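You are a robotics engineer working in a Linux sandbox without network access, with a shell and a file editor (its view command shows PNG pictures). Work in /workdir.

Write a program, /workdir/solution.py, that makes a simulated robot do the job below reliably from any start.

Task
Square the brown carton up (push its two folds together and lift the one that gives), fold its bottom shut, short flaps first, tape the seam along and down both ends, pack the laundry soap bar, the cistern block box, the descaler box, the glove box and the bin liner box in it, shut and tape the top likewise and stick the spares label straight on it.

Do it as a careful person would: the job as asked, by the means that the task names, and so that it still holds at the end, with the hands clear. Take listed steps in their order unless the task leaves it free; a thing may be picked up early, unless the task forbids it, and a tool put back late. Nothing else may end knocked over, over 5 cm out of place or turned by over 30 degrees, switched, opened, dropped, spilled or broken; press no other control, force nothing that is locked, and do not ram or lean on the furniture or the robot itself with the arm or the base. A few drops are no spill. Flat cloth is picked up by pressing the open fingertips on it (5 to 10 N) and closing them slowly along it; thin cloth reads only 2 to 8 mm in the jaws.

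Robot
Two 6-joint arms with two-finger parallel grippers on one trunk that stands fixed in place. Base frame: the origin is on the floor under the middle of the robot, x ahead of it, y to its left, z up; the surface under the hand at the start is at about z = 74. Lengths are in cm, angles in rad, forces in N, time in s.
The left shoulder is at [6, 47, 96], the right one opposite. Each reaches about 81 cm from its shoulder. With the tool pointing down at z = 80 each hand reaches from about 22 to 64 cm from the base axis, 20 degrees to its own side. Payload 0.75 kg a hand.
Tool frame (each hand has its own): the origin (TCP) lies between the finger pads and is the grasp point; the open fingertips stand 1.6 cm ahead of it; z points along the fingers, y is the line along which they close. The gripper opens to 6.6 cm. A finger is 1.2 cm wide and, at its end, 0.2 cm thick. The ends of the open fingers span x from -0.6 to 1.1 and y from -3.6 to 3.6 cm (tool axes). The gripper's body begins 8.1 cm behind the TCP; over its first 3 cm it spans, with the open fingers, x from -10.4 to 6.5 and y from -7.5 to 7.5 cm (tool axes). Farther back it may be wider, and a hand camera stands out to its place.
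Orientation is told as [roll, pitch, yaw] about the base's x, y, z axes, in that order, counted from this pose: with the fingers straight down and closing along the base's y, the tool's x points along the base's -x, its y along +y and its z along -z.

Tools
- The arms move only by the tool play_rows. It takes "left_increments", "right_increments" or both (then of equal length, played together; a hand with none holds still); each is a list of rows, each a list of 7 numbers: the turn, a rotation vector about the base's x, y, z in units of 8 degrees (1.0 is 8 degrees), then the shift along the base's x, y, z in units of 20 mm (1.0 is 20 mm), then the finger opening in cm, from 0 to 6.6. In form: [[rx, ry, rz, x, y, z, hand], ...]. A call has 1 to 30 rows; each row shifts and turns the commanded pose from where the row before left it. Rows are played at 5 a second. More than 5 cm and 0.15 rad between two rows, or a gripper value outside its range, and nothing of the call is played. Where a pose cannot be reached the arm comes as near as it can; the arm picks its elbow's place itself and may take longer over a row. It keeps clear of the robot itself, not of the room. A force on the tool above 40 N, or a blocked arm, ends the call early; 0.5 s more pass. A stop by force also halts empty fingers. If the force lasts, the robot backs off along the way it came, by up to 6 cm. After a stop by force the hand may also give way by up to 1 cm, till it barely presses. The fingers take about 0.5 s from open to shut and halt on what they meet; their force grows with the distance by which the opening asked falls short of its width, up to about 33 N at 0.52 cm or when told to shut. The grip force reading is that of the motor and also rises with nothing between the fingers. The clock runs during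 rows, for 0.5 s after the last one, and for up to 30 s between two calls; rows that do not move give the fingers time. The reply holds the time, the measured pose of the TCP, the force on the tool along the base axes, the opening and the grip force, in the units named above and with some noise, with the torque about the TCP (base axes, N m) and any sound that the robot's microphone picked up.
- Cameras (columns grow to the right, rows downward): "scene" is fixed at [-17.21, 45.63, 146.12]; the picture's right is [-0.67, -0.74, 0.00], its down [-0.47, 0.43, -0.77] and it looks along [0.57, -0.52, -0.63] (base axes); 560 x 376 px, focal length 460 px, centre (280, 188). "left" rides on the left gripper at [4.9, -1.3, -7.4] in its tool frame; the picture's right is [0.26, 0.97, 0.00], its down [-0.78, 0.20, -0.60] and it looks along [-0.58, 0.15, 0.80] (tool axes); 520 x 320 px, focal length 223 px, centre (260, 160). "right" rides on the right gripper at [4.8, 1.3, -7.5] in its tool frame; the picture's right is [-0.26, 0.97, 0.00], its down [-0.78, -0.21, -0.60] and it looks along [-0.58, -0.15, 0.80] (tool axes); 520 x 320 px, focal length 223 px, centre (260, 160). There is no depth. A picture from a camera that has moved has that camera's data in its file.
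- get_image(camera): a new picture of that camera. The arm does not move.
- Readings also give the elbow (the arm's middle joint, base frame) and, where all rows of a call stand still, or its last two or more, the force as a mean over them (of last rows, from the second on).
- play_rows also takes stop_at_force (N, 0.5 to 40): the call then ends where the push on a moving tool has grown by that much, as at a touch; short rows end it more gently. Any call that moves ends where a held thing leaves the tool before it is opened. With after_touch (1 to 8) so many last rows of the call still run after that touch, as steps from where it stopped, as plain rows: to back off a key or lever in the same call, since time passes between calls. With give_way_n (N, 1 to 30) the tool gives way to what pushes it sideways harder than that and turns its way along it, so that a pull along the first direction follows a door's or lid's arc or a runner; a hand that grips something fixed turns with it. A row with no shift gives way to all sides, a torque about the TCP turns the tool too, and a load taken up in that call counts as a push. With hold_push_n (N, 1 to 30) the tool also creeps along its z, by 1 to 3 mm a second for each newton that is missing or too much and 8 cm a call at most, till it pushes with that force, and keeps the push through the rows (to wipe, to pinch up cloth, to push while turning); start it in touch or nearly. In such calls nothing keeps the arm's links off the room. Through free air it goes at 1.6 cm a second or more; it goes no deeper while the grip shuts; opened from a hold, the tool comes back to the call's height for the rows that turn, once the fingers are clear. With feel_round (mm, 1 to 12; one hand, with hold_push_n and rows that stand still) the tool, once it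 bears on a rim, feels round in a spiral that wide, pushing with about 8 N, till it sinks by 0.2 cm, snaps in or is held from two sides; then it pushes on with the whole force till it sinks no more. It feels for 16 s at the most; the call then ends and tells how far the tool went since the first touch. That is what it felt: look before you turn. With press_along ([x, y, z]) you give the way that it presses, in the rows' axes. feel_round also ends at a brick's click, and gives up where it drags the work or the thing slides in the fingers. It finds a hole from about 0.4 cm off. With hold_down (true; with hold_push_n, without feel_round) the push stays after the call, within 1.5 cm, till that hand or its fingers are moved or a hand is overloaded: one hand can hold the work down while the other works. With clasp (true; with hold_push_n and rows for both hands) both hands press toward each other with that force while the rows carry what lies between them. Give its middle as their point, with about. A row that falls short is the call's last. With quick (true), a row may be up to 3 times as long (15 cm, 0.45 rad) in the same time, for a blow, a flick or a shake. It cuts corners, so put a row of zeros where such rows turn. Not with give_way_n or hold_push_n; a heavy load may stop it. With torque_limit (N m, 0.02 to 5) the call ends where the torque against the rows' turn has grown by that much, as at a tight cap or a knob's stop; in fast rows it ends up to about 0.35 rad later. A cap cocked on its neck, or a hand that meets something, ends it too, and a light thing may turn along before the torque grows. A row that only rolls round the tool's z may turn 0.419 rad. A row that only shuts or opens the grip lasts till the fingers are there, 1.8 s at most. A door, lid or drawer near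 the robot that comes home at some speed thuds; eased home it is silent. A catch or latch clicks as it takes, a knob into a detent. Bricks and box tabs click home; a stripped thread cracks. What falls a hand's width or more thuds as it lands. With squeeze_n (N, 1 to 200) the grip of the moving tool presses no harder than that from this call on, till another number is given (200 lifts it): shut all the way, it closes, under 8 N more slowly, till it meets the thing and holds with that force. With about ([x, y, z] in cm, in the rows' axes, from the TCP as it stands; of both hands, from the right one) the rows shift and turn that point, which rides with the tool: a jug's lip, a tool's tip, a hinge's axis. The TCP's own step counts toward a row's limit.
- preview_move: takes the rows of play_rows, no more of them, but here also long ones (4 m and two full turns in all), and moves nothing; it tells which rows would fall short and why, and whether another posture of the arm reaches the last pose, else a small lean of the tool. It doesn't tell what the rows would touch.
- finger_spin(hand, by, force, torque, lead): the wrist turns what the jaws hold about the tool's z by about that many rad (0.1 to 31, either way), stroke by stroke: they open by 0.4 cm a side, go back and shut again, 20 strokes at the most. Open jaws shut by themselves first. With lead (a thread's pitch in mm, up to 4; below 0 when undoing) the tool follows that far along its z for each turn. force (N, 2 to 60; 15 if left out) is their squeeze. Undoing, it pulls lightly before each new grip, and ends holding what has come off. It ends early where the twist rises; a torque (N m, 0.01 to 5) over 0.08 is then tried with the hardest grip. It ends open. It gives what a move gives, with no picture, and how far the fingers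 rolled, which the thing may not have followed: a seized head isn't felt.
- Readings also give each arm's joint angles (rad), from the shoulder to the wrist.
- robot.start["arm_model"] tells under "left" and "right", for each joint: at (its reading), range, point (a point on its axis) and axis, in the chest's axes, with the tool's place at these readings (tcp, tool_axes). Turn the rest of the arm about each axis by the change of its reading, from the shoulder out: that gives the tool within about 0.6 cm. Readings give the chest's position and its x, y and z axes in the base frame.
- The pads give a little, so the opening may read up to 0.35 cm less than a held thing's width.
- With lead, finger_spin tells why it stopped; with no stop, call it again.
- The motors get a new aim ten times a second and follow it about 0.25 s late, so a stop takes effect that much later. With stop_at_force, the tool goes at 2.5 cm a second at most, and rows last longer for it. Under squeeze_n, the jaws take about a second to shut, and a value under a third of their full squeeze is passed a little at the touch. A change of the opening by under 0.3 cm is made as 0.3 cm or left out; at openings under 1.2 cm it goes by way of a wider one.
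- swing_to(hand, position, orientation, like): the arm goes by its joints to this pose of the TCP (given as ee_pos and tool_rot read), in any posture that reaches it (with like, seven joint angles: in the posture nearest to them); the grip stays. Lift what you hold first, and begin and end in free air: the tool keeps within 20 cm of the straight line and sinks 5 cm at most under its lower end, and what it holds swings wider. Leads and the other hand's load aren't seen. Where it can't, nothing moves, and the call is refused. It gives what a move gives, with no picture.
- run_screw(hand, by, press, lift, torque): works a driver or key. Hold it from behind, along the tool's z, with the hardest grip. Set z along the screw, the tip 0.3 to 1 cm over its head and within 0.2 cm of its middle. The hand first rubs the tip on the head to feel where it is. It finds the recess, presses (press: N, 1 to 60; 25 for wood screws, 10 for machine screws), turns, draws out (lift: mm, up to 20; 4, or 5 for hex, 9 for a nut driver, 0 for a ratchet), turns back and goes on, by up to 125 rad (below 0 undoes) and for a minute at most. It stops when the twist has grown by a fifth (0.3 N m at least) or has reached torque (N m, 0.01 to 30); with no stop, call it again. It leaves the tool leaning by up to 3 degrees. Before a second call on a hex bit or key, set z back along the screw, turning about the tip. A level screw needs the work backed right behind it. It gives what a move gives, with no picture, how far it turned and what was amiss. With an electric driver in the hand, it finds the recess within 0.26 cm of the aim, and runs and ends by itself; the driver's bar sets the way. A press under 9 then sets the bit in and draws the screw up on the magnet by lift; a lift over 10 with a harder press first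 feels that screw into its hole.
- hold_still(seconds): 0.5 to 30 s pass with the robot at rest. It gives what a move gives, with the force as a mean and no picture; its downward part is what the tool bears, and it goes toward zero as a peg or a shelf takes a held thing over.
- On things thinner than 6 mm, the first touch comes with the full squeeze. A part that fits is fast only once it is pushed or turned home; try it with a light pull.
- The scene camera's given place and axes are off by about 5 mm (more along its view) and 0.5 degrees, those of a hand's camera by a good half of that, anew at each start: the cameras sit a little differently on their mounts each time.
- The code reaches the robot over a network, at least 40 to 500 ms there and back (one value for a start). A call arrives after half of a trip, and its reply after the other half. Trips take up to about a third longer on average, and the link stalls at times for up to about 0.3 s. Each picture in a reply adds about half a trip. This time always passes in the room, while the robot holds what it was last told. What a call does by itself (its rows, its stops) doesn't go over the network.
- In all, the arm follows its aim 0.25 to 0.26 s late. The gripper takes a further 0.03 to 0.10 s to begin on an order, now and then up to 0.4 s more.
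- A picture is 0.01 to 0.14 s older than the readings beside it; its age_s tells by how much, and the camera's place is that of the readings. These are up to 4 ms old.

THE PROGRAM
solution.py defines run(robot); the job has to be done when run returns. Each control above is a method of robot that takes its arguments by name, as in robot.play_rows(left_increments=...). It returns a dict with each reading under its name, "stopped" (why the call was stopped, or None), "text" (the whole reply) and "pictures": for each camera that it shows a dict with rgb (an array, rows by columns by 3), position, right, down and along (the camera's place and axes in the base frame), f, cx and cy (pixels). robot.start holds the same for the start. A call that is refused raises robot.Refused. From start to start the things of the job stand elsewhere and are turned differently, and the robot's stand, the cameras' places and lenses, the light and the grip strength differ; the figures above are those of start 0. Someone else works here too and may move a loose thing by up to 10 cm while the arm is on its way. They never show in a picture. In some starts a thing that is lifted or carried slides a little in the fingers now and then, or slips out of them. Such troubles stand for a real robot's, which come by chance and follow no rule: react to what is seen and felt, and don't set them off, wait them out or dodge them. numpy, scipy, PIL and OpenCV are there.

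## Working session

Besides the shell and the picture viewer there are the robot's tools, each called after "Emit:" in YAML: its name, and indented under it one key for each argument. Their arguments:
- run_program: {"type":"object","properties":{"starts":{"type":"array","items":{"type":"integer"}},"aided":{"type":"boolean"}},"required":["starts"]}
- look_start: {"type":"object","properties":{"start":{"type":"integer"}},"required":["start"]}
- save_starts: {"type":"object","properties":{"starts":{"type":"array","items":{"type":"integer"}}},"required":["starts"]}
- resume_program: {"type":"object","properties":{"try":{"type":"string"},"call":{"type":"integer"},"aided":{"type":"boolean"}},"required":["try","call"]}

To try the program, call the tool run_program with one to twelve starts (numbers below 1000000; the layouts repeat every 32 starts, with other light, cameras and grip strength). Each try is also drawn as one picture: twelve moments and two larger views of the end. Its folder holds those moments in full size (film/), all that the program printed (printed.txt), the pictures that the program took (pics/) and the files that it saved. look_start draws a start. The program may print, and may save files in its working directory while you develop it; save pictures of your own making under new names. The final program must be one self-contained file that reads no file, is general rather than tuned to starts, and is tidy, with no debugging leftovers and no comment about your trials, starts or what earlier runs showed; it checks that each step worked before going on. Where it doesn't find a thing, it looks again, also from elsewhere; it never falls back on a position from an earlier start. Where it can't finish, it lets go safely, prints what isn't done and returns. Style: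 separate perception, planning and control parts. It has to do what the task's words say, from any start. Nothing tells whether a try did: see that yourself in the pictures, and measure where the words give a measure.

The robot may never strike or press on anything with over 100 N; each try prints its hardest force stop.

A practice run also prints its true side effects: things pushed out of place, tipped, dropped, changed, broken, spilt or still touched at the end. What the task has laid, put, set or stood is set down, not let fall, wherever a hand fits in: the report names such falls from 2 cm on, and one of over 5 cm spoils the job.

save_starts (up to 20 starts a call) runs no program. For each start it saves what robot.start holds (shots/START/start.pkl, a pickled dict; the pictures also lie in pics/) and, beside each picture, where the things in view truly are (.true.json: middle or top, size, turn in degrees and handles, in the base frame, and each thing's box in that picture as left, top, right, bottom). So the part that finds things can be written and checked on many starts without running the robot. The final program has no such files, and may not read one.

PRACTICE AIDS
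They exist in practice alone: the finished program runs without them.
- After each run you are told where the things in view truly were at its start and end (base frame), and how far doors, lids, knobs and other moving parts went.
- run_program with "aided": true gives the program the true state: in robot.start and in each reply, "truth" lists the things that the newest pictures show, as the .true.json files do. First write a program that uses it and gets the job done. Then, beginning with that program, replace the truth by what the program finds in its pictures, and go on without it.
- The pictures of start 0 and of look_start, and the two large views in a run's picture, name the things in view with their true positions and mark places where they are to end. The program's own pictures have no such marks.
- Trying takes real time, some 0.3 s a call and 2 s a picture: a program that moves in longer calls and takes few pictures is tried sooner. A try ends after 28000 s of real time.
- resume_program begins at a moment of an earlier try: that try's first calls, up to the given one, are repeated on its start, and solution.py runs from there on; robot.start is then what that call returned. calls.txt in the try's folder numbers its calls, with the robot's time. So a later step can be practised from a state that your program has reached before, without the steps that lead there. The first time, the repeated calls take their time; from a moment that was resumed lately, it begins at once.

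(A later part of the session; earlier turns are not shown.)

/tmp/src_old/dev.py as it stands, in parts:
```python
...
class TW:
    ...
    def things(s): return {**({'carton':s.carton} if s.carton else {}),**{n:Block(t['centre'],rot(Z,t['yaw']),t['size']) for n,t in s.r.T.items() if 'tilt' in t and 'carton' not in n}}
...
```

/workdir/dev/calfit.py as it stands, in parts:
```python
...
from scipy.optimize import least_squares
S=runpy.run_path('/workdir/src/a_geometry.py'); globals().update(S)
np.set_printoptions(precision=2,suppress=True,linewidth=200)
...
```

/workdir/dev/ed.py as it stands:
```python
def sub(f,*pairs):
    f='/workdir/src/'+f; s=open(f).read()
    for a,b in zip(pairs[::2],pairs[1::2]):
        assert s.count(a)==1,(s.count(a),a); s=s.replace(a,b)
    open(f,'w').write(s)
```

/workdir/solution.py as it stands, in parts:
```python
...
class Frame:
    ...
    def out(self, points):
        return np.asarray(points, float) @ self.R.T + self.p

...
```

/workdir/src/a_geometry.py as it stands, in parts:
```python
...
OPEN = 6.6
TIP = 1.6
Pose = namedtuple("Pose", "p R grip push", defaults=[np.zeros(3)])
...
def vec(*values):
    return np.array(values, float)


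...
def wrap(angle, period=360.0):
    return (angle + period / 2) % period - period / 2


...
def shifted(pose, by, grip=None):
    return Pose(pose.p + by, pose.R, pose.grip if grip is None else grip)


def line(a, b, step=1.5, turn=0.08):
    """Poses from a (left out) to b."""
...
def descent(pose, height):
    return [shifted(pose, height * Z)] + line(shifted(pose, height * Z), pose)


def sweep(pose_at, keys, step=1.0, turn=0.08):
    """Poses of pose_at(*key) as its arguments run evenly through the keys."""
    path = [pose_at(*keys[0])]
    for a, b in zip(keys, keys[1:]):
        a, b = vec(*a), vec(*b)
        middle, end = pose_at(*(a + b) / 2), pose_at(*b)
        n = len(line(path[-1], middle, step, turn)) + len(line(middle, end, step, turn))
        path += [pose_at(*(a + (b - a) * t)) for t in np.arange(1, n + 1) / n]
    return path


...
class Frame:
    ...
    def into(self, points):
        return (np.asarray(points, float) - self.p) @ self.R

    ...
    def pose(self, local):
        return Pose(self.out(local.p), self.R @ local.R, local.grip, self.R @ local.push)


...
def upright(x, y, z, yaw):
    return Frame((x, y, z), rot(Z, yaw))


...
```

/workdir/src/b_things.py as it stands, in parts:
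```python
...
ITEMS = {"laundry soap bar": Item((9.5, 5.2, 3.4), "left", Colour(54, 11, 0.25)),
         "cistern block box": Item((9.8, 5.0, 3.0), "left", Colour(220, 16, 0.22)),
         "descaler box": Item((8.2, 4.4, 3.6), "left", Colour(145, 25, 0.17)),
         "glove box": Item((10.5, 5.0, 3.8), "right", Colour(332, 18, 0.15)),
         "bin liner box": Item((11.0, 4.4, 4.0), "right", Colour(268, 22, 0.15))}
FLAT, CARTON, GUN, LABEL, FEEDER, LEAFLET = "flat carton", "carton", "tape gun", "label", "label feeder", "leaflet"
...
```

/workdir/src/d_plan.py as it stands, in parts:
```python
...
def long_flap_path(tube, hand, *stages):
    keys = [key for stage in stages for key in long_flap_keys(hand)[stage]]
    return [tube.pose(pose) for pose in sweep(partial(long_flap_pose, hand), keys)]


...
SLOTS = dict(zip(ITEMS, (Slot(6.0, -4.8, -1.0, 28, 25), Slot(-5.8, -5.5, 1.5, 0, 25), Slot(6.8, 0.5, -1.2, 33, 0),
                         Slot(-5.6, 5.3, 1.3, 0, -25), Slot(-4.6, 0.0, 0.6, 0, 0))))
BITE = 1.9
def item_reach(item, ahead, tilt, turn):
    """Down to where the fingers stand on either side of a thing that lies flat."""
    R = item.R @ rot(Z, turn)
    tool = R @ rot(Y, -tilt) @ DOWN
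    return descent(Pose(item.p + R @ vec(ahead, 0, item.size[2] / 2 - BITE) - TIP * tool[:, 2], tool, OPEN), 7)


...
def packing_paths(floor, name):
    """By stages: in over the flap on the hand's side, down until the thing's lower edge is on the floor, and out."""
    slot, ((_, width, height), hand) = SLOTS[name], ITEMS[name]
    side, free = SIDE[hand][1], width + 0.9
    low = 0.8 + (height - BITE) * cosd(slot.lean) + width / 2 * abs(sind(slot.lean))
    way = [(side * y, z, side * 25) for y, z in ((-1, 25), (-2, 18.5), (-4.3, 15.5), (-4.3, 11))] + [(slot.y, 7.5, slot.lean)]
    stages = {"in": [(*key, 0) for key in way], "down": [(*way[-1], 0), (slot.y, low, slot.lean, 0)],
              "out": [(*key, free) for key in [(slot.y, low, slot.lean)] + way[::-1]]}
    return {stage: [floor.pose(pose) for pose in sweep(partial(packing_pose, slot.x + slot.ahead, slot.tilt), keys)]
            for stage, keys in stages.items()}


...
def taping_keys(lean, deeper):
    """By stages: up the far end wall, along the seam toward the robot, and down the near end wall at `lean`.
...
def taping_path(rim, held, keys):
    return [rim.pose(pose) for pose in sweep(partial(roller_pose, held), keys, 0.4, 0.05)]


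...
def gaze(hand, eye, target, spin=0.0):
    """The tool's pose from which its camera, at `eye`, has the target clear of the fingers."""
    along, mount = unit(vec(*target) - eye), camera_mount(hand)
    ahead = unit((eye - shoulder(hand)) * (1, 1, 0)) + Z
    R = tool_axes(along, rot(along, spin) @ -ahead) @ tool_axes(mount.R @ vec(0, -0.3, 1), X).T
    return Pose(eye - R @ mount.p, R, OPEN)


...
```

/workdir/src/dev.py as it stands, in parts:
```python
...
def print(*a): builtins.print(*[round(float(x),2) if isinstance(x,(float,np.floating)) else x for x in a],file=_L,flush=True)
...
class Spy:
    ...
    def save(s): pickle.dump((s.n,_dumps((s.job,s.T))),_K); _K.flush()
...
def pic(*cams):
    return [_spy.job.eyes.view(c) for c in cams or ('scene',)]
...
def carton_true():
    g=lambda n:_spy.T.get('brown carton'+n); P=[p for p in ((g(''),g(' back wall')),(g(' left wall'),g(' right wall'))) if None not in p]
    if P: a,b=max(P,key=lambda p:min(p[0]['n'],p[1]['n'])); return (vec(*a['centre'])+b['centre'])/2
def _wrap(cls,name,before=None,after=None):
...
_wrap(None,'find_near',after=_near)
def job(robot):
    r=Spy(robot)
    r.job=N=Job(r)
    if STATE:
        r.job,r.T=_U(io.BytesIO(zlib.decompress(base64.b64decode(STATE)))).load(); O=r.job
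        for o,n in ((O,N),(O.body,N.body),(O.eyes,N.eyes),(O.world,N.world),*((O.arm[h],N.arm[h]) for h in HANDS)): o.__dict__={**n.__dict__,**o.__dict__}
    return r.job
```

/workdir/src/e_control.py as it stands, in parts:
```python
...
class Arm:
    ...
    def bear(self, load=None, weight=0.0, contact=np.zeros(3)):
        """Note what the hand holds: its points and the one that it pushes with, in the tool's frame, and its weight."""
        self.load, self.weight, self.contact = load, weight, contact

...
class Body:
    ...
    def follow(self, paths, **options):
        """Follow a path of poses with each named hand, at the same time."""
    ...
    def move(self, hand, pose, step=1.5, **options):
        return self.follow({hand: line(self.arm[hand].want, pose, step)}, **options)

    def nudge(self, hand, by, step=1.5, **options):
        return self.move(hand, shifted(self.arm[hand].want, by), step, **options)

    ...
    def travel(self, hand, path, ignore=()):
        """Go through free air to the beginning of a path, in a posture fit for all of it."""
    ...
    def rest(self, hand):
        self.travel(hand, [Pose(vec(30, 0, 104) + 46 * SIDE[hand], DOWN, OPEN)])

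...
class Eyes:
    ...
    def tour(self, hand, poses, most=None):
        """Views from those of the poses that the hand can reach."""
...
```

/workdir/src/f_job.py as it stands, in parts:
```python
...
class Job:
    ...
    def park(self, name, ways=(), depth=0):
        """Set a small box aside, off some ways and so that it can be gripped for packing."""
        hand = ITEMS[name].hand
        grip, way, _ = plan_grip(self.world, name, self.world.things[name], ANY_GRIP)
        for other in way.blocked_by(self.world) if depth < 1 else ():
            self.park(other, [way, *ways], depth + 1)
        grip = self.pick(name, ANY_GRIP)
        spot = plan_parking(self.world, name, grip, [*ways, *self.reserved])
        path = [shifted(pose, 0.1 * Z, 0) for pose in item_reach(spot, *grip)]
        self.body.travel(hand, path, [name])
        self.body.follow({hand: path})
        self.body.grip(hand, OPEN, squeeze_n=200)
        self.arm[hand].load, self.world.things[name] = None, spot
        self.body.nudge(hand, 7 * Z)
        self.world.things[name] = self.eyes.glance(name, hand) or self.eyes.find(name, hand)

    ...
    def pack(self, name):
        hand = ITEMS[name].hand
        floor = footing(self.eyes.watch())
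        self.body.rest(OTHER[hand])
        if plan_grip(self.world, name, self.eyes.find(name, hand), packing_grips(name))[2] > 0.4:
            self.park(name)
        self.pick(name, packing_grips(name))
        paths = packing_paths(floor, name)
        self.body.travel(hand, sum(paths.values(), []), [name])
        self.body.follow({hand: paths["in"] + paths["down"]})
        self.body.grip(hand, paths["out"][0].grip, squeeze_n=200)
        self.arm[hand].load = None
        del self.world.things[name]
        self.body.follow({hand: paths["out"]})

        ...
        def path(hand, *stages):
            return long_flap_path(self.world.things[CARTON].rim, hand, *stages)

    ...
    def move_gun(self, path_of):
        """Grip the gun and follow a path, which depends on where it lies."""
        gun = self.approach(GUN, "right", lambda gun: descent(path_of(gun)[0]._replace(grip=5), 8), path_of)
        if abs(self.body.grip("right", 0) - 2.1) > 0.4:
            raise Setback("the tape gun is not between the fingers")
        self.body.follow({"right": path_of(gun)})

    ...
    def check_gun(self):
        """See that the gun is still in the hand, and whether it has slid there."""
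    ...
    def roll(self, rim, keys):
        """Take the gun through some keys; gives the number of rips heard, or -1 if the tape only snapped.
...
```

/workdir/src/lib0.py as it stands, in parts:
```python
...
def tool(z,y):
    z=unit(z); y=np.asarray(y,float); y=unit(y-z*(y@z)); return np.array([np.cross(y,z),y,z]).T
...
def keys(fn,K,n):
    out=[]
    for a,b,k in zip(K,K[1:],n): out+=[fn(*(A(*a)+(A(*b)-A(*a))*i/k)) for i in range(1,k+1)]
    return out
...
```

Emit:
resume_program:
  try: "092_start10"
  call: 295
  aided: true

```text
start 10: the program ran to its end; ended at 829 s after 30 calls; force stops 0; side effects: sp soap is still touched; picture: runs/097_start10/film.png
truly, at the start (base frame, cm): brown carton middle [38.3, -12.6, 74.2], turned -81.0 degrees; laundry soap bar middle [36.8, 33.6, 75.7], turned 66.0 degrees; brown carton inside top [33.6, -13.3, 82.8], turned -81.0 degrees; cistern block box middle [28.8, 13.2, 75.5], turned -10.0 degrees; descaler box middle [25.2, 26.7, 75.8], turned -92.0 degrees; glove box middle [28.2, -46.0, 75.9], turned 1.0 degrees; bin liner box middle [47.2, -48.7, 76.0], turned 1.0 degrees; spares label middle [44.1, 13.5, 81.5], turned -108.0 degrees; brown carton back bottom flap middle [31.3, -30.8, 75.2], turned to 0.0 degrees (shut 90.0, open 0.0); brown carton back wall middle [40.9, -29.3, 75.2], turned to 178.0 degrees (shut 90.0, open 0.0); brown carton front bottom flap middle [28.7, -14.0, 74.2], turned to 0.0 degrees (shut 90.0, open 0.0); brown carton left bottom flap middle [28.6, -10.5, 74.9], turned to 0.0 degrees (shut 90.0, open 0.0); brown carton left wall middle [37.7, -9.1, 74.9], turned to 2.0 degrees (shut 90.0, open 0.0); brown carton back top flap middle [50.4,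 -27.9, 75.2], turned to 0.0 degrees (shut 90.0, open 0.0); brown carton front top flap middle [47.8, -11.1, 74.2], turned to 0.0 degrees (shut 90.0, open 0.0); brown carton left top flap middle [46.9, -7.7, 74.9], turned to 0.0 degrees (shut 90.0, open 0.0)
truly, at the end (base frame, cm): brown carton middle [33.3, 1.7, 79.5], turned -3.0 degrees; laundry soap bar middle [36.7, 28.5, 82.6], turned 65.0 degrees; cistern block box middle [28.8, 13.2, 75.5], turned -10.0 degrees; descaler box middle [25.2, 26.7, 75.8], turned -92.0 degrees; glove box middle [28.2, -46.1, 75.9], turned 1.0 degrees; bin liner box middle [38.3, -72.0, 76.0], turned -8.0 degrees; spares label middle [44.1, 13.5, 81.5], turned -108.0 degrees; label feeder middle [46.5, 12.7, 77.7], turned -108.0 degrees; brown carton front top flap middle [33.3, 1.6, 89.1], turned to 1.2 degrees (shut 90.0, open 0.0); brown carton back top flap middle [32.9, -15.7, 89.1], turned to -1.3 degrees (shut 90.0, open 0.0); brown carton front bottom flap middle [33.1, -2.6, 74.2], turned to 90.1 degrees (shut 90.0, open 0.0); red tape gun middle [44.6, -60.4, 76.9], turned 3.0 degrees; brown carton right wall middle [45.3, -7.7, 79.5], turned to 87.9 degrees (shut 90.0, open 0.0); brown carton right top flap middle [45.3, -7.6, 88.7], turned to -0.0 degrees (shut 90.0, open 0.0); brown carton right bottom flap middle [41.0, -7.6, 74.6], turned to 89.9 degrees (shut 90.0, open 0.0); brown carton back wall middle [32.9, -15.6, 79.5], turned to 92.1 degrees (shut 90.0, open 0.0)
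truly, parts that move: brown carton back bottom flap turns from 90 (shut) to 0 (open) degrees: 0 at the start, 0 to 0 on the way, 0 at the end; brown carton back wall turns from 90 (shut) to 0 (open) degrees: 178 at the start, 92.1 to 178 on the way, 92.1 at the end; brown carton front bottom flap turns from 90 (shut) to 0 (open) degrees: 0 at the start, 0 to 90.1 on the way, 90.1 at the end; brown carton left bottom flap turns from 90 (shut) to 0 (open) degrees: 0 at the start, 0 to 89.9 on the way, 89.9 at the end; brown carton left wall turns from 90 (shut) to 0 (open) degrees: 2 at the start, 2 to 87.9 on the way, 87.9 at the end; brown carton back top flap turns from 90 (shut) to 0 (open) degrees: 0 at the start, -1.3 to 0 on the way, -1.3 at the end; brown carton front top flap turns from 90 (shut) to 0 (open) degrees: 0 at the start, 0 to 1.2 on the way, 1.2 at the end; brown carton left top flap turns from 90 (shut) to 0 (open) degrees: 0 at the start, 0 to 0.3 on the way, 0.3 at the end
```

```bash
cd /workdir; dev/l
```

```text
/workdir/runs/097_start10 325 829.1 s play_rows
295 pack laundry
   c 304 5 (32.5 -6.6 -3) sh2 [ 0  0 -1  3] e[-0.6  0.3 -0. ] y-3.0 bb90 fb90 lb90 rb90 lw88
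  ! 313 ["stopped in row 6 (left hand): the force on the tool changed by as much as was asked; the commanded pose now lies on the row's line, as far along as the tool got"]
EXC ValueError('too many values to unpack (expected 2)') [('run', 2106), ('g', 2061), ('pack', 1739), ('packing_paths', 1111)]
```

```bash
cd /workdir; PYTHONPATH=dev python3 - <<'E'
from ed import sub
sub('d_plan.py','slot, ((_, width, height), hand) = SLOTS[name], ITEMS[name]','slot, ((_, width, height), hand, _) = SLOTS[name], ITEMS[name]')
sub('f_job.py','''        self.arm[hand].load = None
        del self''','''        self.arm[hand].bear()
        del self''','''        self.arm[hand].load, self.world.things[name] = None, spot
''','''        self.arm[hand].bear()
        self.world.things[name] = spot
''')
sub('dev.py',"def job(robot):","""def inside():
    F=upright(*carton_true()[:2],74,wrap(_spy.T['brown carton']['yaw'],180))
    return ' '.join(f"{n[:3]}{F.into(t['centre']).round(1)}{wrap(t['yaw']-F.yaw,180):.0f}"+(f"t{t['tilt']}" if t['tilt'] else '') for n,t in _spy.T.items() if n in ITEMS and np.abs(F.into(t['centre'])[:2]).max()<12)
_wrap(Job,'pack',after=lambda *a:print('   in',inside()))
def job(robot):""")
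E
cat dev/dry | head -60; python3 -m pyflakes --version; dev/go 092 295 5 10
```

```text
#!/usr/bin/env python3
"""dry RUN K : run solution.py on an ideal robot from the K-th reply of that run (-1 = last), truth frozen"""
import sys,os,glob,pickle,runpy,numpy as np
from scipy.spatial.transform import Rotation as Ro
f=open(sorted(glob.glob(f'/workdir/runs/{sys.argv[1]}*'))[-1]+'/replies.pkl','rb'); Rs=[]
try:
    while 1: Rs.append(pickle.load(f))
except EOFError: pass
k=int(sys.argv[2]); Rs=Rs[:k+1] if k>=0 else Rs; o={}; T={}
for x in Rs: o.update(x); T.update({t['name']:t for t in x.get('truth') or []})
o['truth']=list(T.values()); o['text']=''; o['stopped']=None
os.makedirs('/tmp/dry',exist_ok=True); os.chdir('/tmp/dry'); S=runpy.run_path('/workdir/solution.py')
class R:
    start=dict(o); Refused=RuntimeError
    def play_rows(s,**kw):
        for h in('left','right'):
            for r in kw.get(h+'_increments',[]):
                r=np.array(r); M=Ro.from_rotvec(np.radians(r[:3]*8))*Ro.from_euler('xyz',o[h+'_tool_rot']); o[h+'_tool_rot']=M.as_euler('xyz'); o[h+'_ee_pos']=o[h+'_ee_pos']+2*r[3:6]; o[h+'_opening']=r[6]
                Q=S['postures'](h,S['Pose'](o[h+'_ee_pos'],M.as_matrix()@S['DOWN'],0)); q=np.delete(o[h+'_joint angles'],2)
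                if Q: o[h+'_joint angles']=np.insert(min(Q,key=lambda n:abs(n-q).sum()),2,0)
        return dict(o)
    def get_image(s,camera): return dict(truth=o['truth'],pictures={camera:None})
    def swing_to(s,hand,position,orientation,like):
        o[hand+'_ee_pos']=np.array(position); o[hand+'_tool_rot']=orientation; o[hand+'_joint angles']=like; return dict(o)
    def hold_still(s,**k): return dict(o)
S['run'](R()); print(open('log.txt').read()[-int(sys.argv[3]) if len(sys.argv)>3 else -600:])
python3.13: No module named pyflakes
```

Emit:
resume_program:
  try: "092_start10"
  call: 295
  aided: true

```text
start 10: the program ran to its end; ended at 1057 s after 131 calls; force stops 0; side effects: none; picture: runs/098_start10/film.png
truly, at the start (base frame, cm): brown carton middle [38.3, -12.6, 74.2], turned -81.0 degrees; laundry soap bar middle [36.8, 33.6, 75.7], turned 66.0 degrees; brown carton inside top [33.6, -13.3, 82.8], turned -81.0 degrees; cistern block box middle [28.8, 13.2, 75.5], turned -10.0 degrees; descaler box middle [25.2, 26.7, 75.8], turned -92.0 degrees; glove box middle [28.2, -46.0, 75.9], turned 1.0 degrees; bin liner box middle [47.2, -48.7, 76.0], turned 1.0 degrees; spares label middle [44.1, 13.5, 81.5], turned -108.0 degrees; brown carton back bottom flap middle [31.3, -30.8, 75.2], turned to 0.0 degrees (shut 90.0, open 0.0); brown carton back wall middle [40.9, -29.3, 75.2], turned to 178.0 degrees (shut 90.0, open 0.0); brown carton front bottom flap middle [28.7, -14.0, 74.2], turned to 0.0 degrees (shut 90.0, open 0.0); brown carton left bottom flap middle [28.6, -10.5, 74.9], turned to 0.0 degrees (shut 90.0, open 0.0); brown carton left wall middle [37.7, -9.1, 74.9], turned to 2.0 degrees (shut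 90.0, open 0.0); brown carton back top flap middle [50.4, -27.9, 75.2], turned to 0.0 degrees (shut 90.0, open 0.0); brown carton front top flap middle [47.8, -11.1, 74.2], turned to 0.0 degrees (shut 90.0, open 0.0); brown carton left top flap middle [46.9, -7.7, 74.9], turned to 0.0 degrees (shut 90.0, open 0.0)
truly, at the end (base frame, cm): brown carton middle [33.3, 1.7, 79.5], turned -3.0 degrees; descaler box middle [26.4, 25.9, 75.8], turned 14.0 degrees; glove box middle [28.2, -46.1, 75.9], turned 1.0 degrees; bin liner box middle [38.3, -72.0, 76.0], turned -8.0 degrees; spares label middle [44.1, 13.5, 81.5], turned -108.0 degrees; label feeder middle [46.5, 12.7, 77.7], turned -108.0 degrees; brown carton front top flap middle [33.3, 1.6, 89.1], turned to 1.2 degrees (shut 90.0, open 0.0); brown carton back top flap middle [32.9, -15.7, 89.1], turned to -1.3 degrees (shut 90.0, open 0.0); red tape gun middle [44.6, -60.4, 76.9], turned 3.0 degrees; brown carton front bottom flap middle [33.1, -2.6, 74.2], turned to 90.1 degrees (shut 90.0, open 0.0); brown carton left top flap middle [21.0, -6.3, 88.7], turned to 0.3 degrees (shut 90.0, open 0.0); brown carton back wall middle [32.9, -15.6, 79.5], turned to 92.1 degrees (shut 90.0, open 0.0); brown carton left wall middle [20.9, -6.3, 79.5], turned to 87.9 degrees (shut 90.0, open 0.0); brown carton left bottom flap middle [25.3, -6.4, 74.6], turned to 89.8 degrees (shut 90.0, open 0.0); brown carton right top flap middle [45.3, -7.6, 88.7], turned to -0.0 degrees (shut 90.0, open 0.0); brown carton right bottom flap middle [41.0, -7.5, 74.6], turned to 89.8 degrees (shut 90.0, open 0.0)
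truly, parts that move: brown carton back bottom flap turns from 90 (shut) to 0 (open) degrees: 0 at the start, 0 to 0 on the way, 0 at the end; brown carton back wall turns from 90 (shut) to 0 (open) degrees: 178 at the start, 92.1 to 178 on the way, 92.1 at the end; brown carton front bottom flap turns from 90 (shut) to 0 (open) degrees: 0 at the start, 0 to 90.1 on the way, 90.1 at the end; brown carton left bottom flap turns from 90 (shut) to 0 (open) degrees: 0 at the start, 0 to 89.9 on the way, 89.8 at the end; brown carton left wall turns from 90 (shut) to 0 (open) degrees: 2 at the start, 2 to 87.9 on the way, 87.9 at the end; brown carton back top flap turns from 90 (shut) to 0 (open) degrees: 0 at the start, -1.3 to 0 on the way, -1.3 at the end; brown carton front top flap turns from 90 (shut) to 0 (open) degrees: 0 at the start, 0 to 1.2 on the way, 1.2 at the end; brown carton left top flap turns from 90 (shut) to 0 (open) degrees: 0 at the start, 0 to 0.3 on the way, 0.3 at the end
```

```bash
cd /workdir; sed -i 's/s\/bb=90 \/\/; s\/fb=90 \/\/; s\/lb=90 \/\/; s\/rb=90 \/\//s\/bb90 fb90 lb90 rb90\/B\//' dev/l; dev/l
```

```text
/workdir/runs/098_start10 426 1057.4 s get_image
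295 pack laundry
   c 304 5 (32.7 -6.6 -3) sh1 [ 0  0 -1  3] e[-0.4  0.3 -0. ] y-3.0 B lw88
  ! 313 ["stopped in row 6 (left hand): the force on the tool changed by as much as was asked; the commanded pose now lies on the row's line, as far along as the tool got"]
   in lau[ 6.1 -4.7  2.4]3
330 pack cistern
   c 339 5 (32.7 -6.6 -4) sh2 [ 0  0 -1  2] e[-0.4  0.3 -0. ] y-3.0 B lw88
   in lau[ 6.1 -4.7  2.4]3 cis[-6.  -5.5  2.2]1
355 pack descale
   c 364 5 (32.6 -6.6 -4) sh2 [ 0  0 -2  3] e[-0.5  0.3 -0. ] y-3.0 B lw88
370 park descale
   g 384 descale e(-0.3 0.1 0) -> None
   g 393 descale e(-0.3 0.1 0) -> None
   g 402 descale e(-0.3 0.1 -0) -> None
   g 411 descale e(-0.3 0.1 -0) -> None
   g 420 descale e(-0.3 0.1 -1) -> None
EXC Failure('the fingers do not get round the descaler box') [('run', 2111), ('g', 2062), ('g', 2062), ('pack', 1739), ('pick', 1703), ('approach', 1692)]
```

```bash
cd /workdir; PYTHONPATH=dev python3 - <<'E'
from ed import sub
sub('a_geometry.py','''def sweep(pose_at''','''def advance(pose, distance=8):
    """Up to a pose along the fingers, so that the hand's camera sees where they go."""
    start = shifted(pose, -distance * pose.R[:, 2])
    return [start] + line(start, pose)


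def sweep(pose_at''')
sub('d_plan.py','return descent(Pose(item.p + R @ vec(ahead, 0, item.size[2] / 2 - BITE) - TIP * tool[:, 2], tool, OPEN), 7)','return advance(Pose(item.p + R @ vec(ahead, 0, item.size[2] / 2 - BITE) - TIP * tool[:, 2], tool, OPEN))')
sub('f_job.py','descent(path_of(gun)[0]._replace(grip=5), 8)','advance(path_of(gun)[0]._replace(grip=5))','''        self.world.things[name] = spot
        self.body.nudge(hand, 7 * Z)
''','''        self.world.things[name] = spot
        self.body.move(hand, path[0]._replace(grip=OPEN))
''','''        self.body.travel(hand, path, [name])
        self.body.follow({hand: path})
''','''        self.body.travel(hand, descent(path[-1], 7), [name])
        self.body.move(hand, path[-1])
''')
E
dev/go 098 355 7
```

```text
(no output)
```

Emit:
resume_program:
  try: "098_start10"
  call: 355
  aided: true

```text
start 10: the program ran to its end; ended at 1632 s after 259 calls; force stops 0; side effects: none; picture: runs/099_start10/film.png
truly, at the start (base frame, cm): brown carton middle [38.3, -12.6, 74.2], turned -81.0 degrees; laundry soap bar middle [36.8, 33.6, 75.7], turned 66.0 degrees; brown carton inside top [33.6, -13.3, 82.8], turned -81.0 degrees; cistern block box middle [28.8, 13.2, 75.5], turned -10.0 degrees; descaler box middle [25.2, 26.7, 75.8], turned -92.0 degrees; glove box middle [28.2, -46.0, 75.9], turned 1.0 degrees; bin liner box middle [47.2, -48.7, 76.0], turned 1.0 degrees; spares label middle [44.1, 13.5, 81.5], turned -108.0 degrees; brown carton back bottom flap middle [31.3, -30.8, 75.2], turned to 0.0 degrees (shut 90.0, open 0.0); brown carton back wall middle [40.9, -29.3, 75.2], turned to 178.0 degrees (shut 90.0, open 0.0); brown carton front bottom flap middle [28.7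, -14.0, 74.2], turned to 0.0 degrees (shut 90.0, open 0.0); brown carton left bottom flap middle [28.6, -10.5, 74.9], turned to 0.0 degrees (shut 90.0, open 0.0); brown carton left wall middle [37.7, -9.1, 74.9], turned to 2.0 degrees (shut 90.0, open 0.0); brown carton back top flap middle [50.4, -27.9, 75.2], turned to 0.0 degrees (shut 90.0, open 0.0); brown carton front top flap middle [47.8, -11.1, 74.2], turned to 0.0 degrees (shut 90.0, open 0.0); brown carton left top flap middle [46.9, -7.7, 74.9], turned to 0.0 degrees (shut 90.0, open 0.0)
truly, at the end (base frame, cm): brown carton middle [37.1, 3.0, 79.5], turned 0.0 degrees; spares label middle [37.0, -1.1, 85.1], turned -90.0 degrees; red tape gun middle [45.0, -60.5, 76.9], turned 3.0 degrees; brown carton back wall middle [37.7, -14.4, 79.5], turned to 92.2 degrees (shut 90.0, open 0.0); brown carton back top flap middle [37.7, -10.1, 84.8], turned to 90.0 degrees (shut 90.0, open 0.0)
truly, parts that move: brown carton back bottom flap turns from 90 (shut) to 0 (open) degrees: 0 at the start, 0 to 0 on the way, 0 at the end; brown carton back wall turns from 90 (shut) to 0 (open) degrees: 178 at the start, 92.1 to 178 on the way, 92.2 at the end; brown carton front bottom flap turns from 90 (shut) to 0 (open) degrees: 0 at the start, 0 to 90.1 on the way, 90 at the end; brown carton left bottom flap turns from 90 (shut) to 0 (open) degrees: 0 at the start, 0 to 89.9 on the way, 89.7 at the end; brown carton left wall turns from 90 (shut) to 0 (open) degrees: 2 at the start, 2 to 87.9 on the way, 87.8 at the end; brown carton back top flap turns from 90 (shut) to 0 (open) degrees: 0 at the start, -1.3 to 90.3 on the way, 90 at the end; brown carton front top flap turns from 90 (shut) to 0 (open)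 degrees: 0 at the start, -0.7 to 90.3 on the way, 90.2 at the end; brown carton left top flap turns from 90 (shut) to 0 (open) degrees: 0 at the start, -0.8 to 127.6 on the way, 89.9 at the end
```

```bash
cd /workdir; dev/l
```

```text
/workdir/runs/099_start10 614 1631.9 s play_rows
355 pack descale
   c 364 5 (32.7 -6.6 -4) sh2 [ 0  0 -1  3] e[-0.4  0.4 -0. ] y-3.0 B lw88
370 park descale
   in lau[ 6.  -4.6  2.4]4 cis[-6.1 -5.5  2.2]2 des[6.3 0.8 2.5]1
397 pack glove b
   c 406 5 (32.7 -6.7 -4) sh2 [ 0  0 -2  3] e[-0.5  0.3 -0. ] y-4.0 B lw88
   in lau[ 5.9 -4.7  2.4]4 cis[-6.1 -5.6  2.2]2 des[6.3 0.7 2.5]1 glo[-5.6  5.6  2.6]-1
422 pack bin lin
   c 431 5 (32.9 -6.6 -4) sh2 [ 0  0 -1  2] e[-0.4  0.3 -0. ] y-4.0 B lw88
   in lau[ 5.9 -4.7  2.4]4 cis[-6.1 -5.6  2.2]2 des[6.3 0.7 2.5]1 glo[-5.7  6.   2.6]0 bin[-4.4 -0.1  2.7]0
450 shut_and_tape top 130 62
450 carry
   c 465 5 (39.8 -6.1 -1) sh3 [0 0 0 2] e[-0.4  0.4 -0. ] y-1.0 B lw88
465 fold_short_flap -1 130
   c 481 5 (39.6 -6.0 -2) sh3 [65  0  1  3] e[-0.5  0.3 -0. ] y-1.0 B lt80 lw88
481 fold_short_flap 1 130
   c 497 5 (39.7 -6.2 -2) sh2 [65 65  0  3] e[-0.5  0.4 -0. ] y-2.0 B lt76 rt76 lw88
497 shut_long_flaps
   c 515 3 (39.9 -6.0 -3) sh1 [90 90  2 90] e[-0.3  0.3 -0. ] y-3.0 B ft88 lt90 rt90 lw88
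   c 531 3 (39.9 -6.1 -2) sh1 [90 90 91 96] e[-0.3  0.2 -0. ] y-3.0 B bt90 ft89 lt90 rt90 lw88
531 take_gun
548 tape_seam 62
   r 552 14.8 0  [14.6 -0.2 -5.5]
   r 553 13.5 2  [13.6  0.1  0.2]
   r 555 1 4  [0.9 0.  1.4]
   r 558 -11.2 5  [-11.5  -0.4   1.4]
   r 561 -14.3 0  [-14.3   0.4   0.3]
   r 562 -13.5 1 snap [-13.2  -0.3  -4.4]
   r 564 -18 -1 snap [-17.7  -0.3   8.8]
568 put_gun_back
   c 590 5 (39.7 -5.9 -3) sh3 [ 90  90  93 102] e[-0.4  0.3 -0. ] y-3.0 B bt90 ft90 lt90 rt90 lw88
590 stick_label
```

```bash
cd /workdir; ls runs/099*/film | tail -4; dev/v 3 1 -5:
```

```text
08_1378s.png
09_1493s.png
10_1548s.png
11_1632s.png
/workdir/runs/099_start10 5
```

View /workdir/v/a.png

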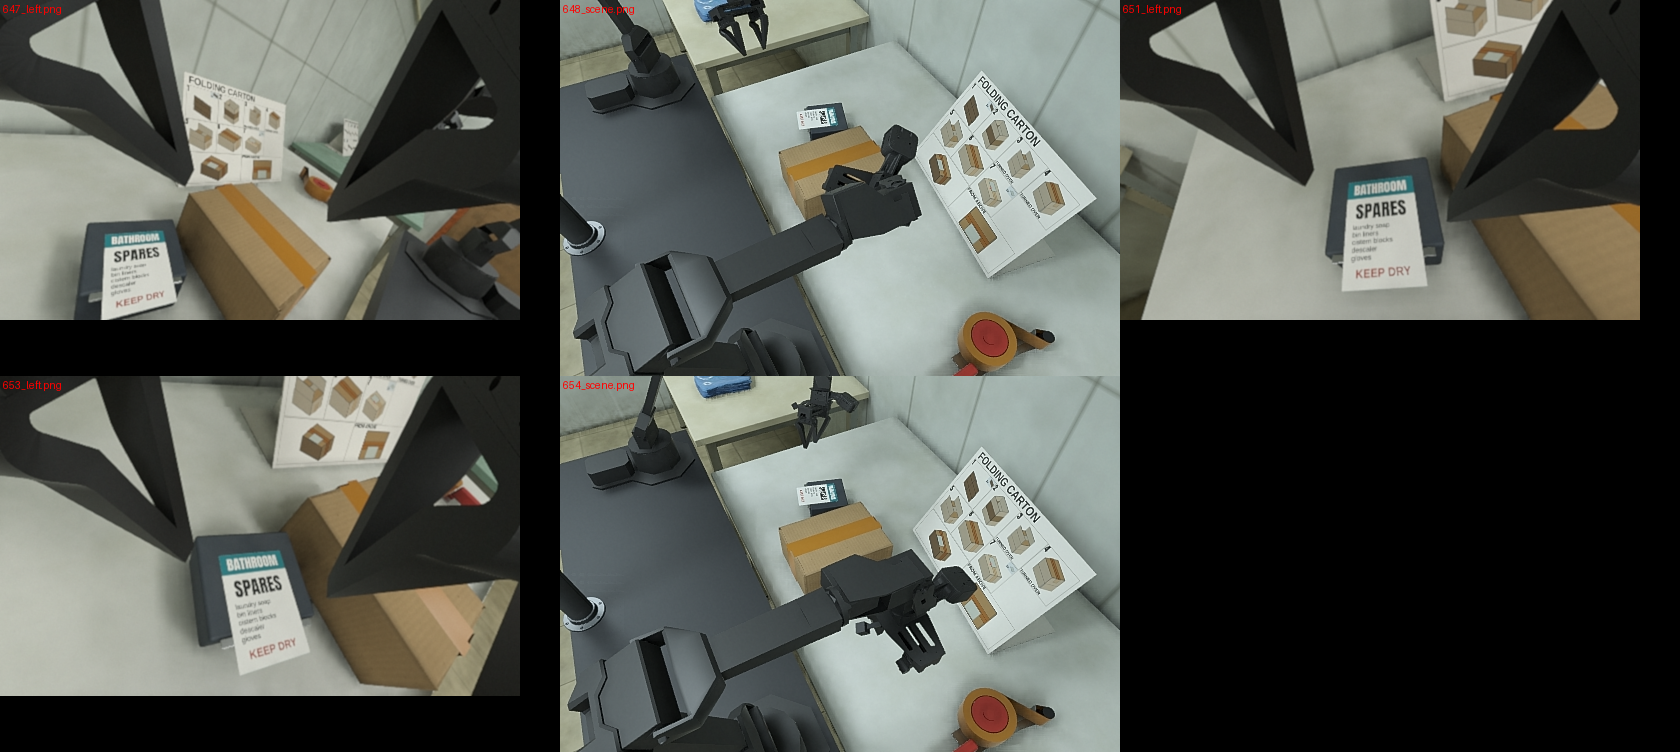

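```bash
cd /workdir; dev/b 099 590 <<'E'
def run(robot):
    J=job(robot); rim=J.world.things[CARTON].rim; J.body.rest('left')
    for eye,t in (((16,-13,94),rim.out((-12,0,-3))),((22,-22,88),rim.out((-12,0,-3))),((56,-22,90),rim.out((12,0,-3))),((52,-24,92),(65,-14,80))):
        print(len(J.eyes.tour('right',[gaze('right',vec(*eye)+d*Z,t,s) for d in (0,3,6) for s in (0,40,-40,90,-90)],1)))
E
```

```text
(no output)
```

Emit:
resume_program:
  try: "099_start10"
  call: 590
  aided: true

```text
start 10: the program ran to its end; ended at 1576 s after 11 calls; force stops 0; side effects: none; picture: runs/100_start10/film.png
truly, at the start (base frame, cm): brown carton middle [38.3, -12.6, 74.2], turned -81.0 degrees; laundry soap bar middle [36.8, 33.6, 75.7], turned 66.0 degrees; brown carton inside top [33.6, -13.3, 82.8], turned -81.0 degrees; cistern block box middle [28.8, 13.2, 75.5], turned -10.0 degrees; descaler box middle [25.2, 26.7, 75.8], turned -92.0 degrees; glove box middle [28.2, -46.0, 75.9], turned 1.0 degrees; bin liner box middle [47.2, -48.7, 76.0], turned 1.0 degrees; spares label middle [44.1, 13.5, 81.5], turned -108.0 degrees; brown carton back bottom flap middle [31.3, -30.8, 75.2], turned to 0.0 degrees (shut 90.0, open 0.0); brown carton back wall middle [40.9, -29.3, 75.2], turned to 178.0 degrees (shut 90.0, open 0.0); brown carton front bottom flap middle [28.7, -14.0, 74.2], turned to 0.0 degrees (shut 90.0, open 0.0); brown carton left bottom flap middle [28.6, -10.5, 74.9], turned to 0.0 degrees (shut 90.0, open 0.0); brown carton left wall middle [37.7, -9.1, 74.9], turned to 2.0 degrees (shut 90.0, open 0.0); brown carton back top flap middle [50.4, -27.9, 75.2], turned to 0.0 degrees (shut 90.0, open 0.0); brown carton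 front top flap middle [47.8, -11.1, 74.2], turned to 0.0 degrees (shut 90.0, open 0.0); brown carton left top flap middle [46.9, -7.7, 74.9], turned to 0.0 degrees (shut 90.0, open 0.0)
truly, at the end (base frame, cm): laundry soap bar middle [45.8, -11.9, 76.4], turned -178.0 degrees; brown carton inside top [39.8, -6.1, 74.8], turned -3.0 degrees; cistern block box middle [33.8, -11.7, 76.2], turned -2.0 degrees; spares label middle [44.1, 13.5, 81.5], turned -108.0 degrees; carton leaflet middle [72.2, -28.6, 87.3], turned -99.0 degrees; brown carton right wall middle [52.3, -6.9, 79.5], turned to 87.8 degrees (shut 90.0, open 0.0); brown carton right top flap middle [48.0, -6.8, 84.4], turned to 89.9 degrees (shut 90.0, open 0.0); brown carton back top flap middle [40.2, -10.5, 84.8], turned to 90.1 degrees (shut 90.0, open 0.0); brown carton back wall middle [39.9, -14.9, 79.5], turned to 92.2 degrees (shut 90.0, open 0.0); brown carton right bottom flap middle [48.0, -6.8, 74.5], turned to 89.7 degrees (shut 90.0, open 0.0); brown carton back bottom flap middle [40.2, -10.5, 74.2], turned to 90.0 degrees (shut 90.0, open 0.0); brown carton front top flap middle [40.1, -1.8, 84.8], turned to 90.2 degrees (shut 90.0, open 0.0); brown carton front bottom flap middle [40.1, -1.8, 74.2], turned to 90.0 degrees (shut 90.0, open 0.0); brown carton left top flap middle [32.3, -5.6, 84.4], turned to 89.9 degrees (shut 90.0, open 0.0); brown carton left bottom flap middle [32.3, -5.6, 74.5], turned to 89.7 degrees (shut 90.0, open 0.0); brown carton left wall middle [28.0, -5.5, 79.5], turned to 87.8 degrees (shut 90.0, open 0.0)
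truly, parts that move: brown carton back bottom flap turns from 90 (shut) to 0 (open) degrees: 0 at the start, 0 to 90.1 on the way, 90 at the end; brown carton back wall turns from 90 (shut) to 0 (open) degrees: 178 at the start, 92.1 to 178 on the way, 92.2 at the end; brown carton front bottom flap turns from 90 (shut) to 0 (open) degrees: 0 at the start, 0 to 90.1 on the way, 90 at the end; brown carton left bottom flap turns from 90 (shut) to 0 (open) degrees: 0 at the start, 0 to 89.8 on the way, 89.7 at the end; brown carton left wall turns from 90 (shut) to 0 (open) degrees: 2 at the start, 2 to 87.9 on the way, 87.8 at the end; brown carton back top flap turns from 90 (shut) to 0 (open) degrees: 0 at the start, -1.3 to 90.3 on the way, 90.1 at the end; brown carton front top flap turns from 90 (shut) to 0 (open) degrees: 0 at the start, -0.7 to 90.3 on the way, 90.2 at the end; brown carton left top flap turns from 90 (shut) to 0 (open) degrees: 0 at the start, -0.8 to 127.6 on the way, 89.9 at the end
```

```bash
cd /workdir; dev/l; dev/v 2 1.5
```

```text
/workdir/runs/100_start10 601 1575.9 s get_image
1
1
1
1
/workdir/runs/100_start10 5
```

View /workdir/v/a.png

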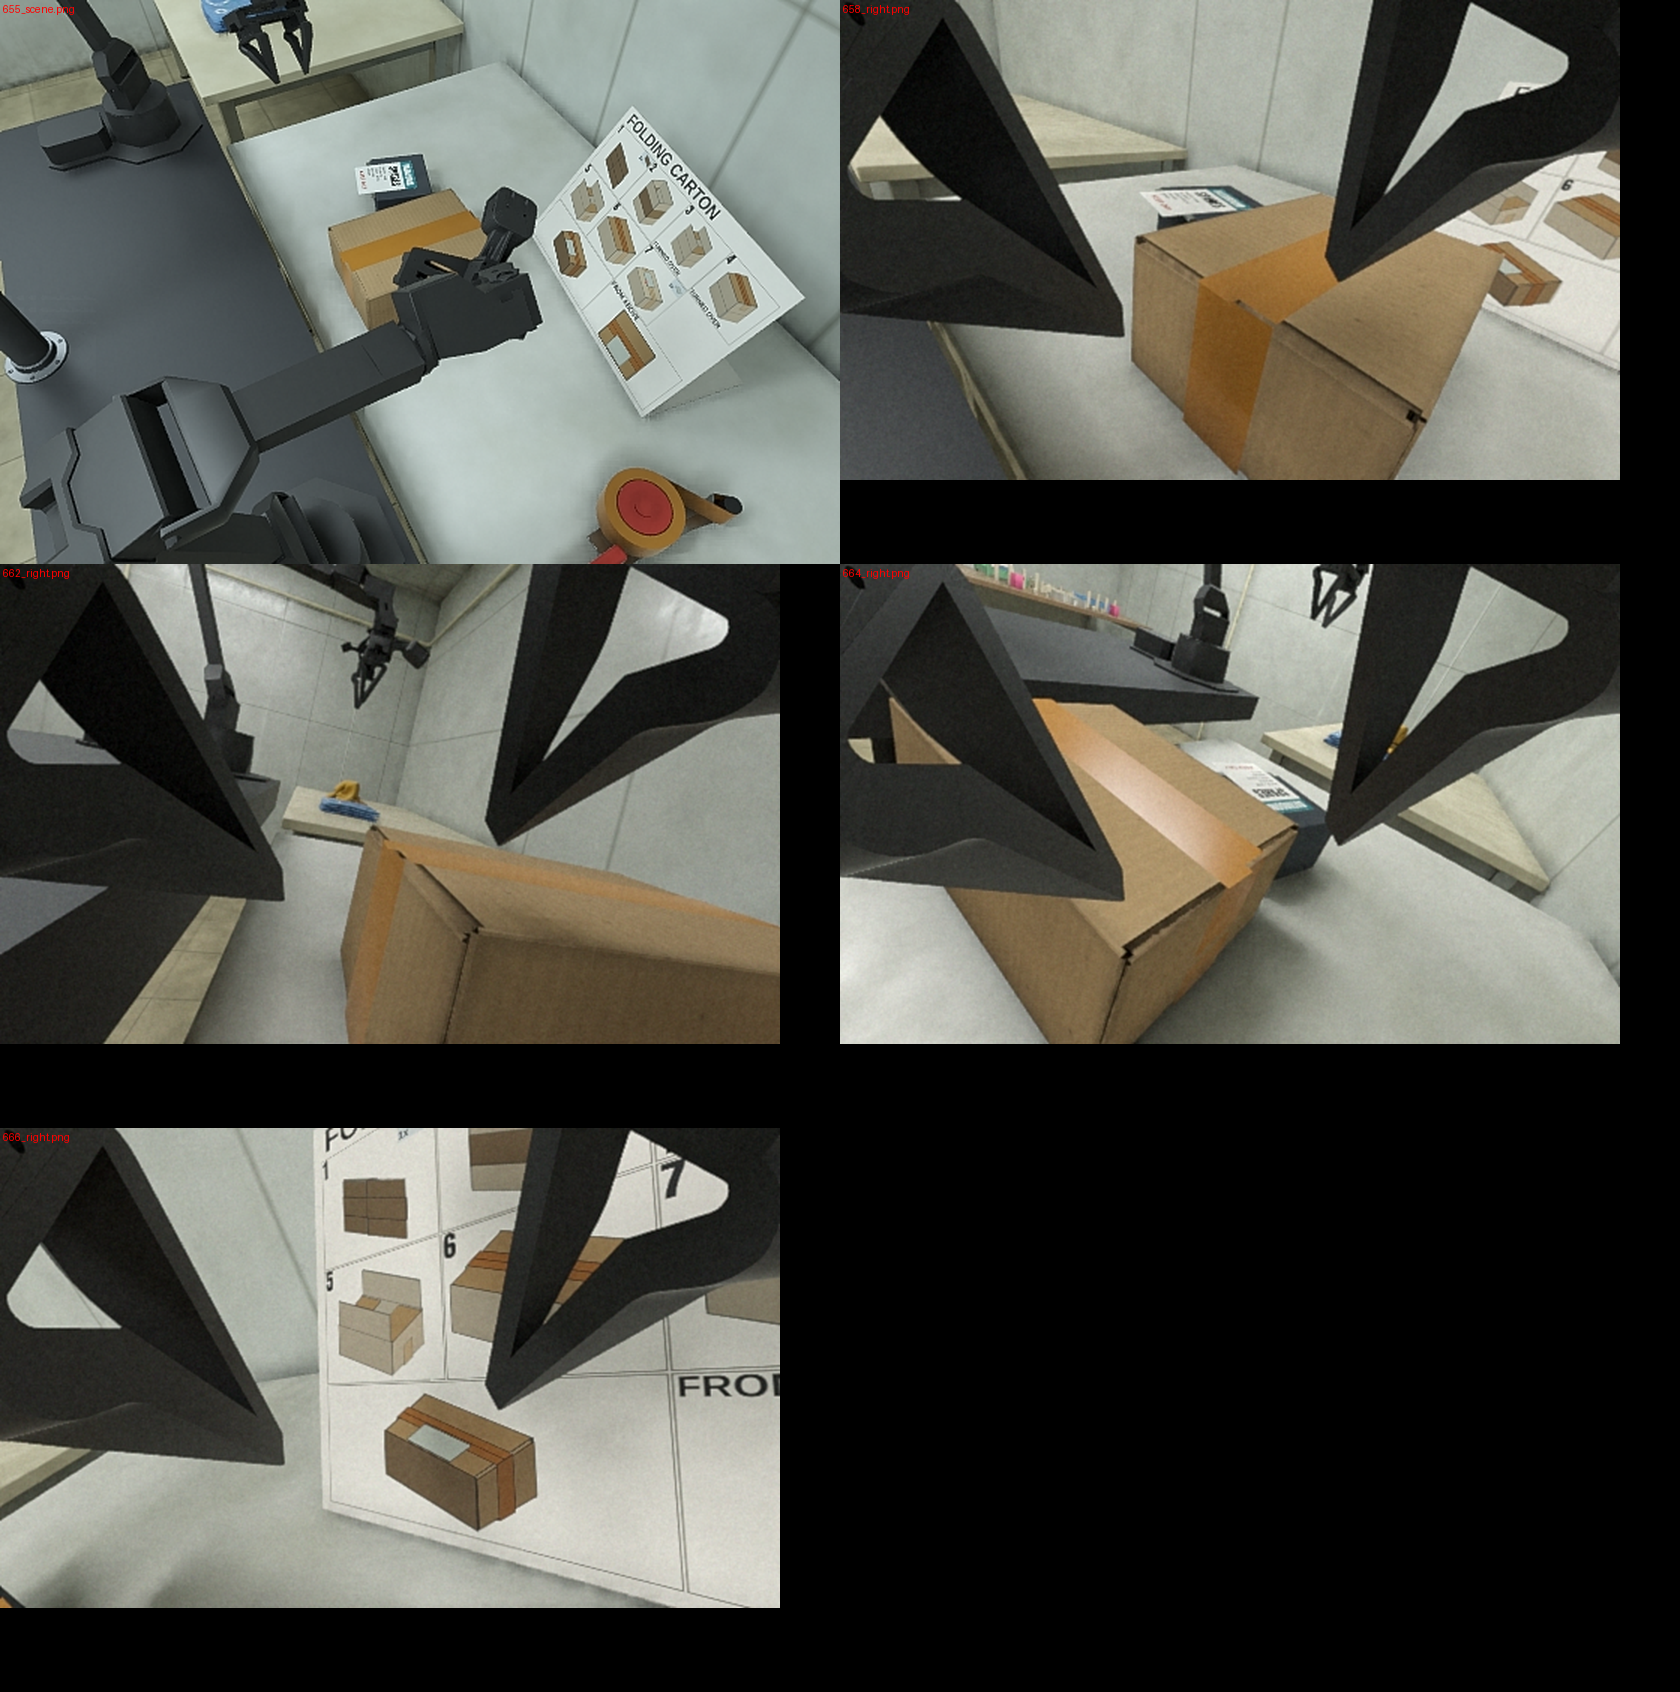

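```bash
cd /workdir; dev/b 099 548 <<'E'
def run(robot):
    J=job(robot); B=J.body; arm=J.arm['right']; rim=J.world.things[CARTON].rim; keys=taping_keys(62,0); J.check_gun()
    B.travel("right", taping_path(rim, J.gun_held, sum(keys.values(), [])), [GUN])
    for s in ('reach','far end','far half'): J.roll(rim,keys[s])
    B.follow({"left": long_flap_path(rim, "left", "aside")})
    for s in ('near half','corner'): J.roll(rim,keys[s])
    _spy.save(); print('saved',_spy.n)
    K=keys['near end']; J.roll(rim,K[:3])
    for z in np.arange(-1.3,-5,-0.6): J.roll(rim,[(-13.5,z,62,5,-1),(-13.5,z-.6,62,5,-1)]); print(B.heard,B.reply['right_contact_force'])
    pic('left','scene')
E
```

```text
(no output)
```

Emit:
resume_program:
  try: "099_start10"
  call: 548
  aided: true

```text
start 10: the program ran to its end; ended at 1476 s after 20 calls; force stops 0; side effects: sp carton front top is still touched; sp gun is still touched; picture: runs/101_start10/film.png
truly, at the start (base frame, cm): brown carton middle [38.3, -12.6, 74.2], turned -81.0 degrees; laundry soap bar middle [36.8, 33.6, 75.7], turned 66.0 degrees; brown carton inside top [33.6, -13.3, 82.8], turned -81.0 degrees; cistern block box middle [28.8, 13.2, 75.5], turned -10.0 degrees; descaler box middle [25.2, 26.7, 75.8], turned -92.0 degrees; glove box middle [28.2, -46.0, 75.9], turned 1.0 degrees; bin liner box middle [47.2, -48.7, 76.0], turned 1.0 degrees; spares label middle [44.1, 13.5, 81.5], turned -108.0 degrees; brown carton back bottom flap middle [31.3, -30.8, 75.2], turned to 0.0 degrees (shut 90.0, open 0.0); brown carton back wall middle [40.9, -29.3, 75.2], turned to 178.0 degrees (shut 90.0, open 0.0); brown carton front bottom flap middle [28.7, -14.0, 74.2], turned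 to 0.0 degrees (shut 90.0, open 0.0); brown carton left bottom flap middle [28.6, -10.5, 74.9], turned to 0.0 degrees (shut 90.0, open 0.0); brown carton left wall middle [37.7, -9.1, 74.9], turned to 2.0 degrees (shut 90.0, open 0.0); brown carton back top flap middle [50.4, -27.9, 75.2], turned to 0.0 degrees (shut 90.0, open 0.0); brown carton front top flap middle [47.8, -11.1, 74.2], turned to 0.0 degrees (shut 90.0, open 0.0); brown carton left top flap middle [46.9, -7.7, 74.9], turned to 0.0 degrees (shut 90.0, open 0.0)
truly, at the end (base frame, cm): laundry soap bar middle [45.1, -11.5, 76.4], turned -174.0 degrees; brown carton inside top [38.7, -6.3, 74.8], turned 0.0 degrees; cistern block box middle [33.0, -12.1, 76.2], turned 2.0 degrees; spares label middle [44.1, 13.5, 81.5], turned -108.0 degrees; brown carton left top flap middle [31.2, -6.2, 84.4], turned to 89.9 degrees (shut 90.0, open 0.0); red tape gun middle [17.5, -5.8, 90.7], turned -8.0 degrees; brown carton left wall middle [26.8, -6.3, 79.5], turned to 87.8 degrees (shut 90.0, open 0.0); brown carton front top flap middle [38.7, -1.9, 84.8], turned to 90.2 degrees (shut 90.0, open 0.0); brown carton left bottom flap middle [31.2, -6.2, 74.5], turned to 89.7 degrees (shut 90.0, open 0.0); brown carton back top flap middle [39.4, -10.6, 84.8], turned to 90.2 degrees (shut 90.0, open 0.0); brown carton front bottom flap middle [38.7, -1.9, 74.2], turned to 90.0 degrees (shut 90.0, open 0.0); brown carton back bottom flap middle [39.4, -10.6, 74.2], turned to 90.0 degrees (shut 90.0, open 0.0); brown carton back wall middle [39.4, -14.9, 79.5], turned to 92.2 degrees (shut 90.0, open 0.0); brown carton right top flap middle [46.9, -6.4, 84.4], turned to 89.9 degrees (shut 90.0, open 0.0);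 brown carton right bottom flap middle [46.9, -6.4, 74.5], turned to 89.7 degrees (shut 90.0, open 0.0); brown carton right wall middle [51.2, -6.2, 79.5], turned to 87.8 degrees (shut 90.0, open 0.0)
truly, parts that move: brown carton back bottom flap turns from 90 (shut) to 0 (open) degrees: 0 at the start, 0 to 90.1 on the way, 90 at the end; brown carton back wall turns from 90 (shut) to 0 (open) degrees: 178 at the start, 92.1 to 178 on the way, 92.2 at the end; brown carton front bottom flap turns from 90 (shut) to 0 (open) degrees: 0 at the start, 0 to 90.1 on the way, 90 at the end; brown carton left bottom flap turns from 90 (shut) to 0 (open) degrees: 0 at the start, 0 to 89.8 on the way, 89.7 at the end; brown carton left wall turns from 90 (shut) to 0 (open) degrees: 2 at the start, 2 to 87.9 on the way, 87.8 at the end; brown carton back top flap turns from 90 (shut) to 0 (open) degrees: 0 at the start, -1.3 to 90.3 on the way, 90.2 at the end; brown carton front top flap turns from 90 (shut) to 0 (open) degrees: 0 at the start, -0.7 to 90.3 on the way, 90.2 at the end; brown carton left top flap turns from 90 (shut) to 0 (open) degrees: 0 at the start, -0.8 to 127.6 on the way, 89.9 at the end
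```

```bash
cd /workdir; dev/l
```

```text
/workdir/runs/101_start10 568 1475.7 s play_rows
   r 552 14.8 0  [14.7 -0.2 -5.4]
   r 553 13.5 2  [13.5  0.2  0.4]
   r 555 1 4  [0.9 0.  1.5]
   r 558 -11.2 6  [-11.4  -0.3   1.4]
   r 561 -14.3 0  [-14.1   0.2   0.2]
saved 561
   r 562 -13.5 1  [-13.1  -0.6  -2.1]
   r 563 -13.5 0  [-13.   -0.6  -2.5]
 [-5.0, -2.4, 1.7]
   r 564 -13.5 1  [-12.9  -0.6  -2.9]
rip [-5.9, -0.8, 1.2]
   r 565 -13.5 0  [-12.8  -0.7  -3.5]
 [-5.4, -2.0, 0.5]
   r 566 -13.5 -1 snap [-12.8  -0.7  -4.2]
snap, rip [-6.7, -3.6, 0.7]
   r 567 -13.5 0  [-12.7  -0.5  -4.6]
 [-5.2, -4.5, 1.1]
  ! 568 ["left hand out of reach, approached as far as the arm can: row 1 (row 1: the arm would meet the robot's body; short by 1.0 cm and 0.017 rad)"]
EXC Setback('a move ended early (out of reach)') [('run', 2123), ('g', 2068), ('roll', 1983), ('follow', 1504)]
```

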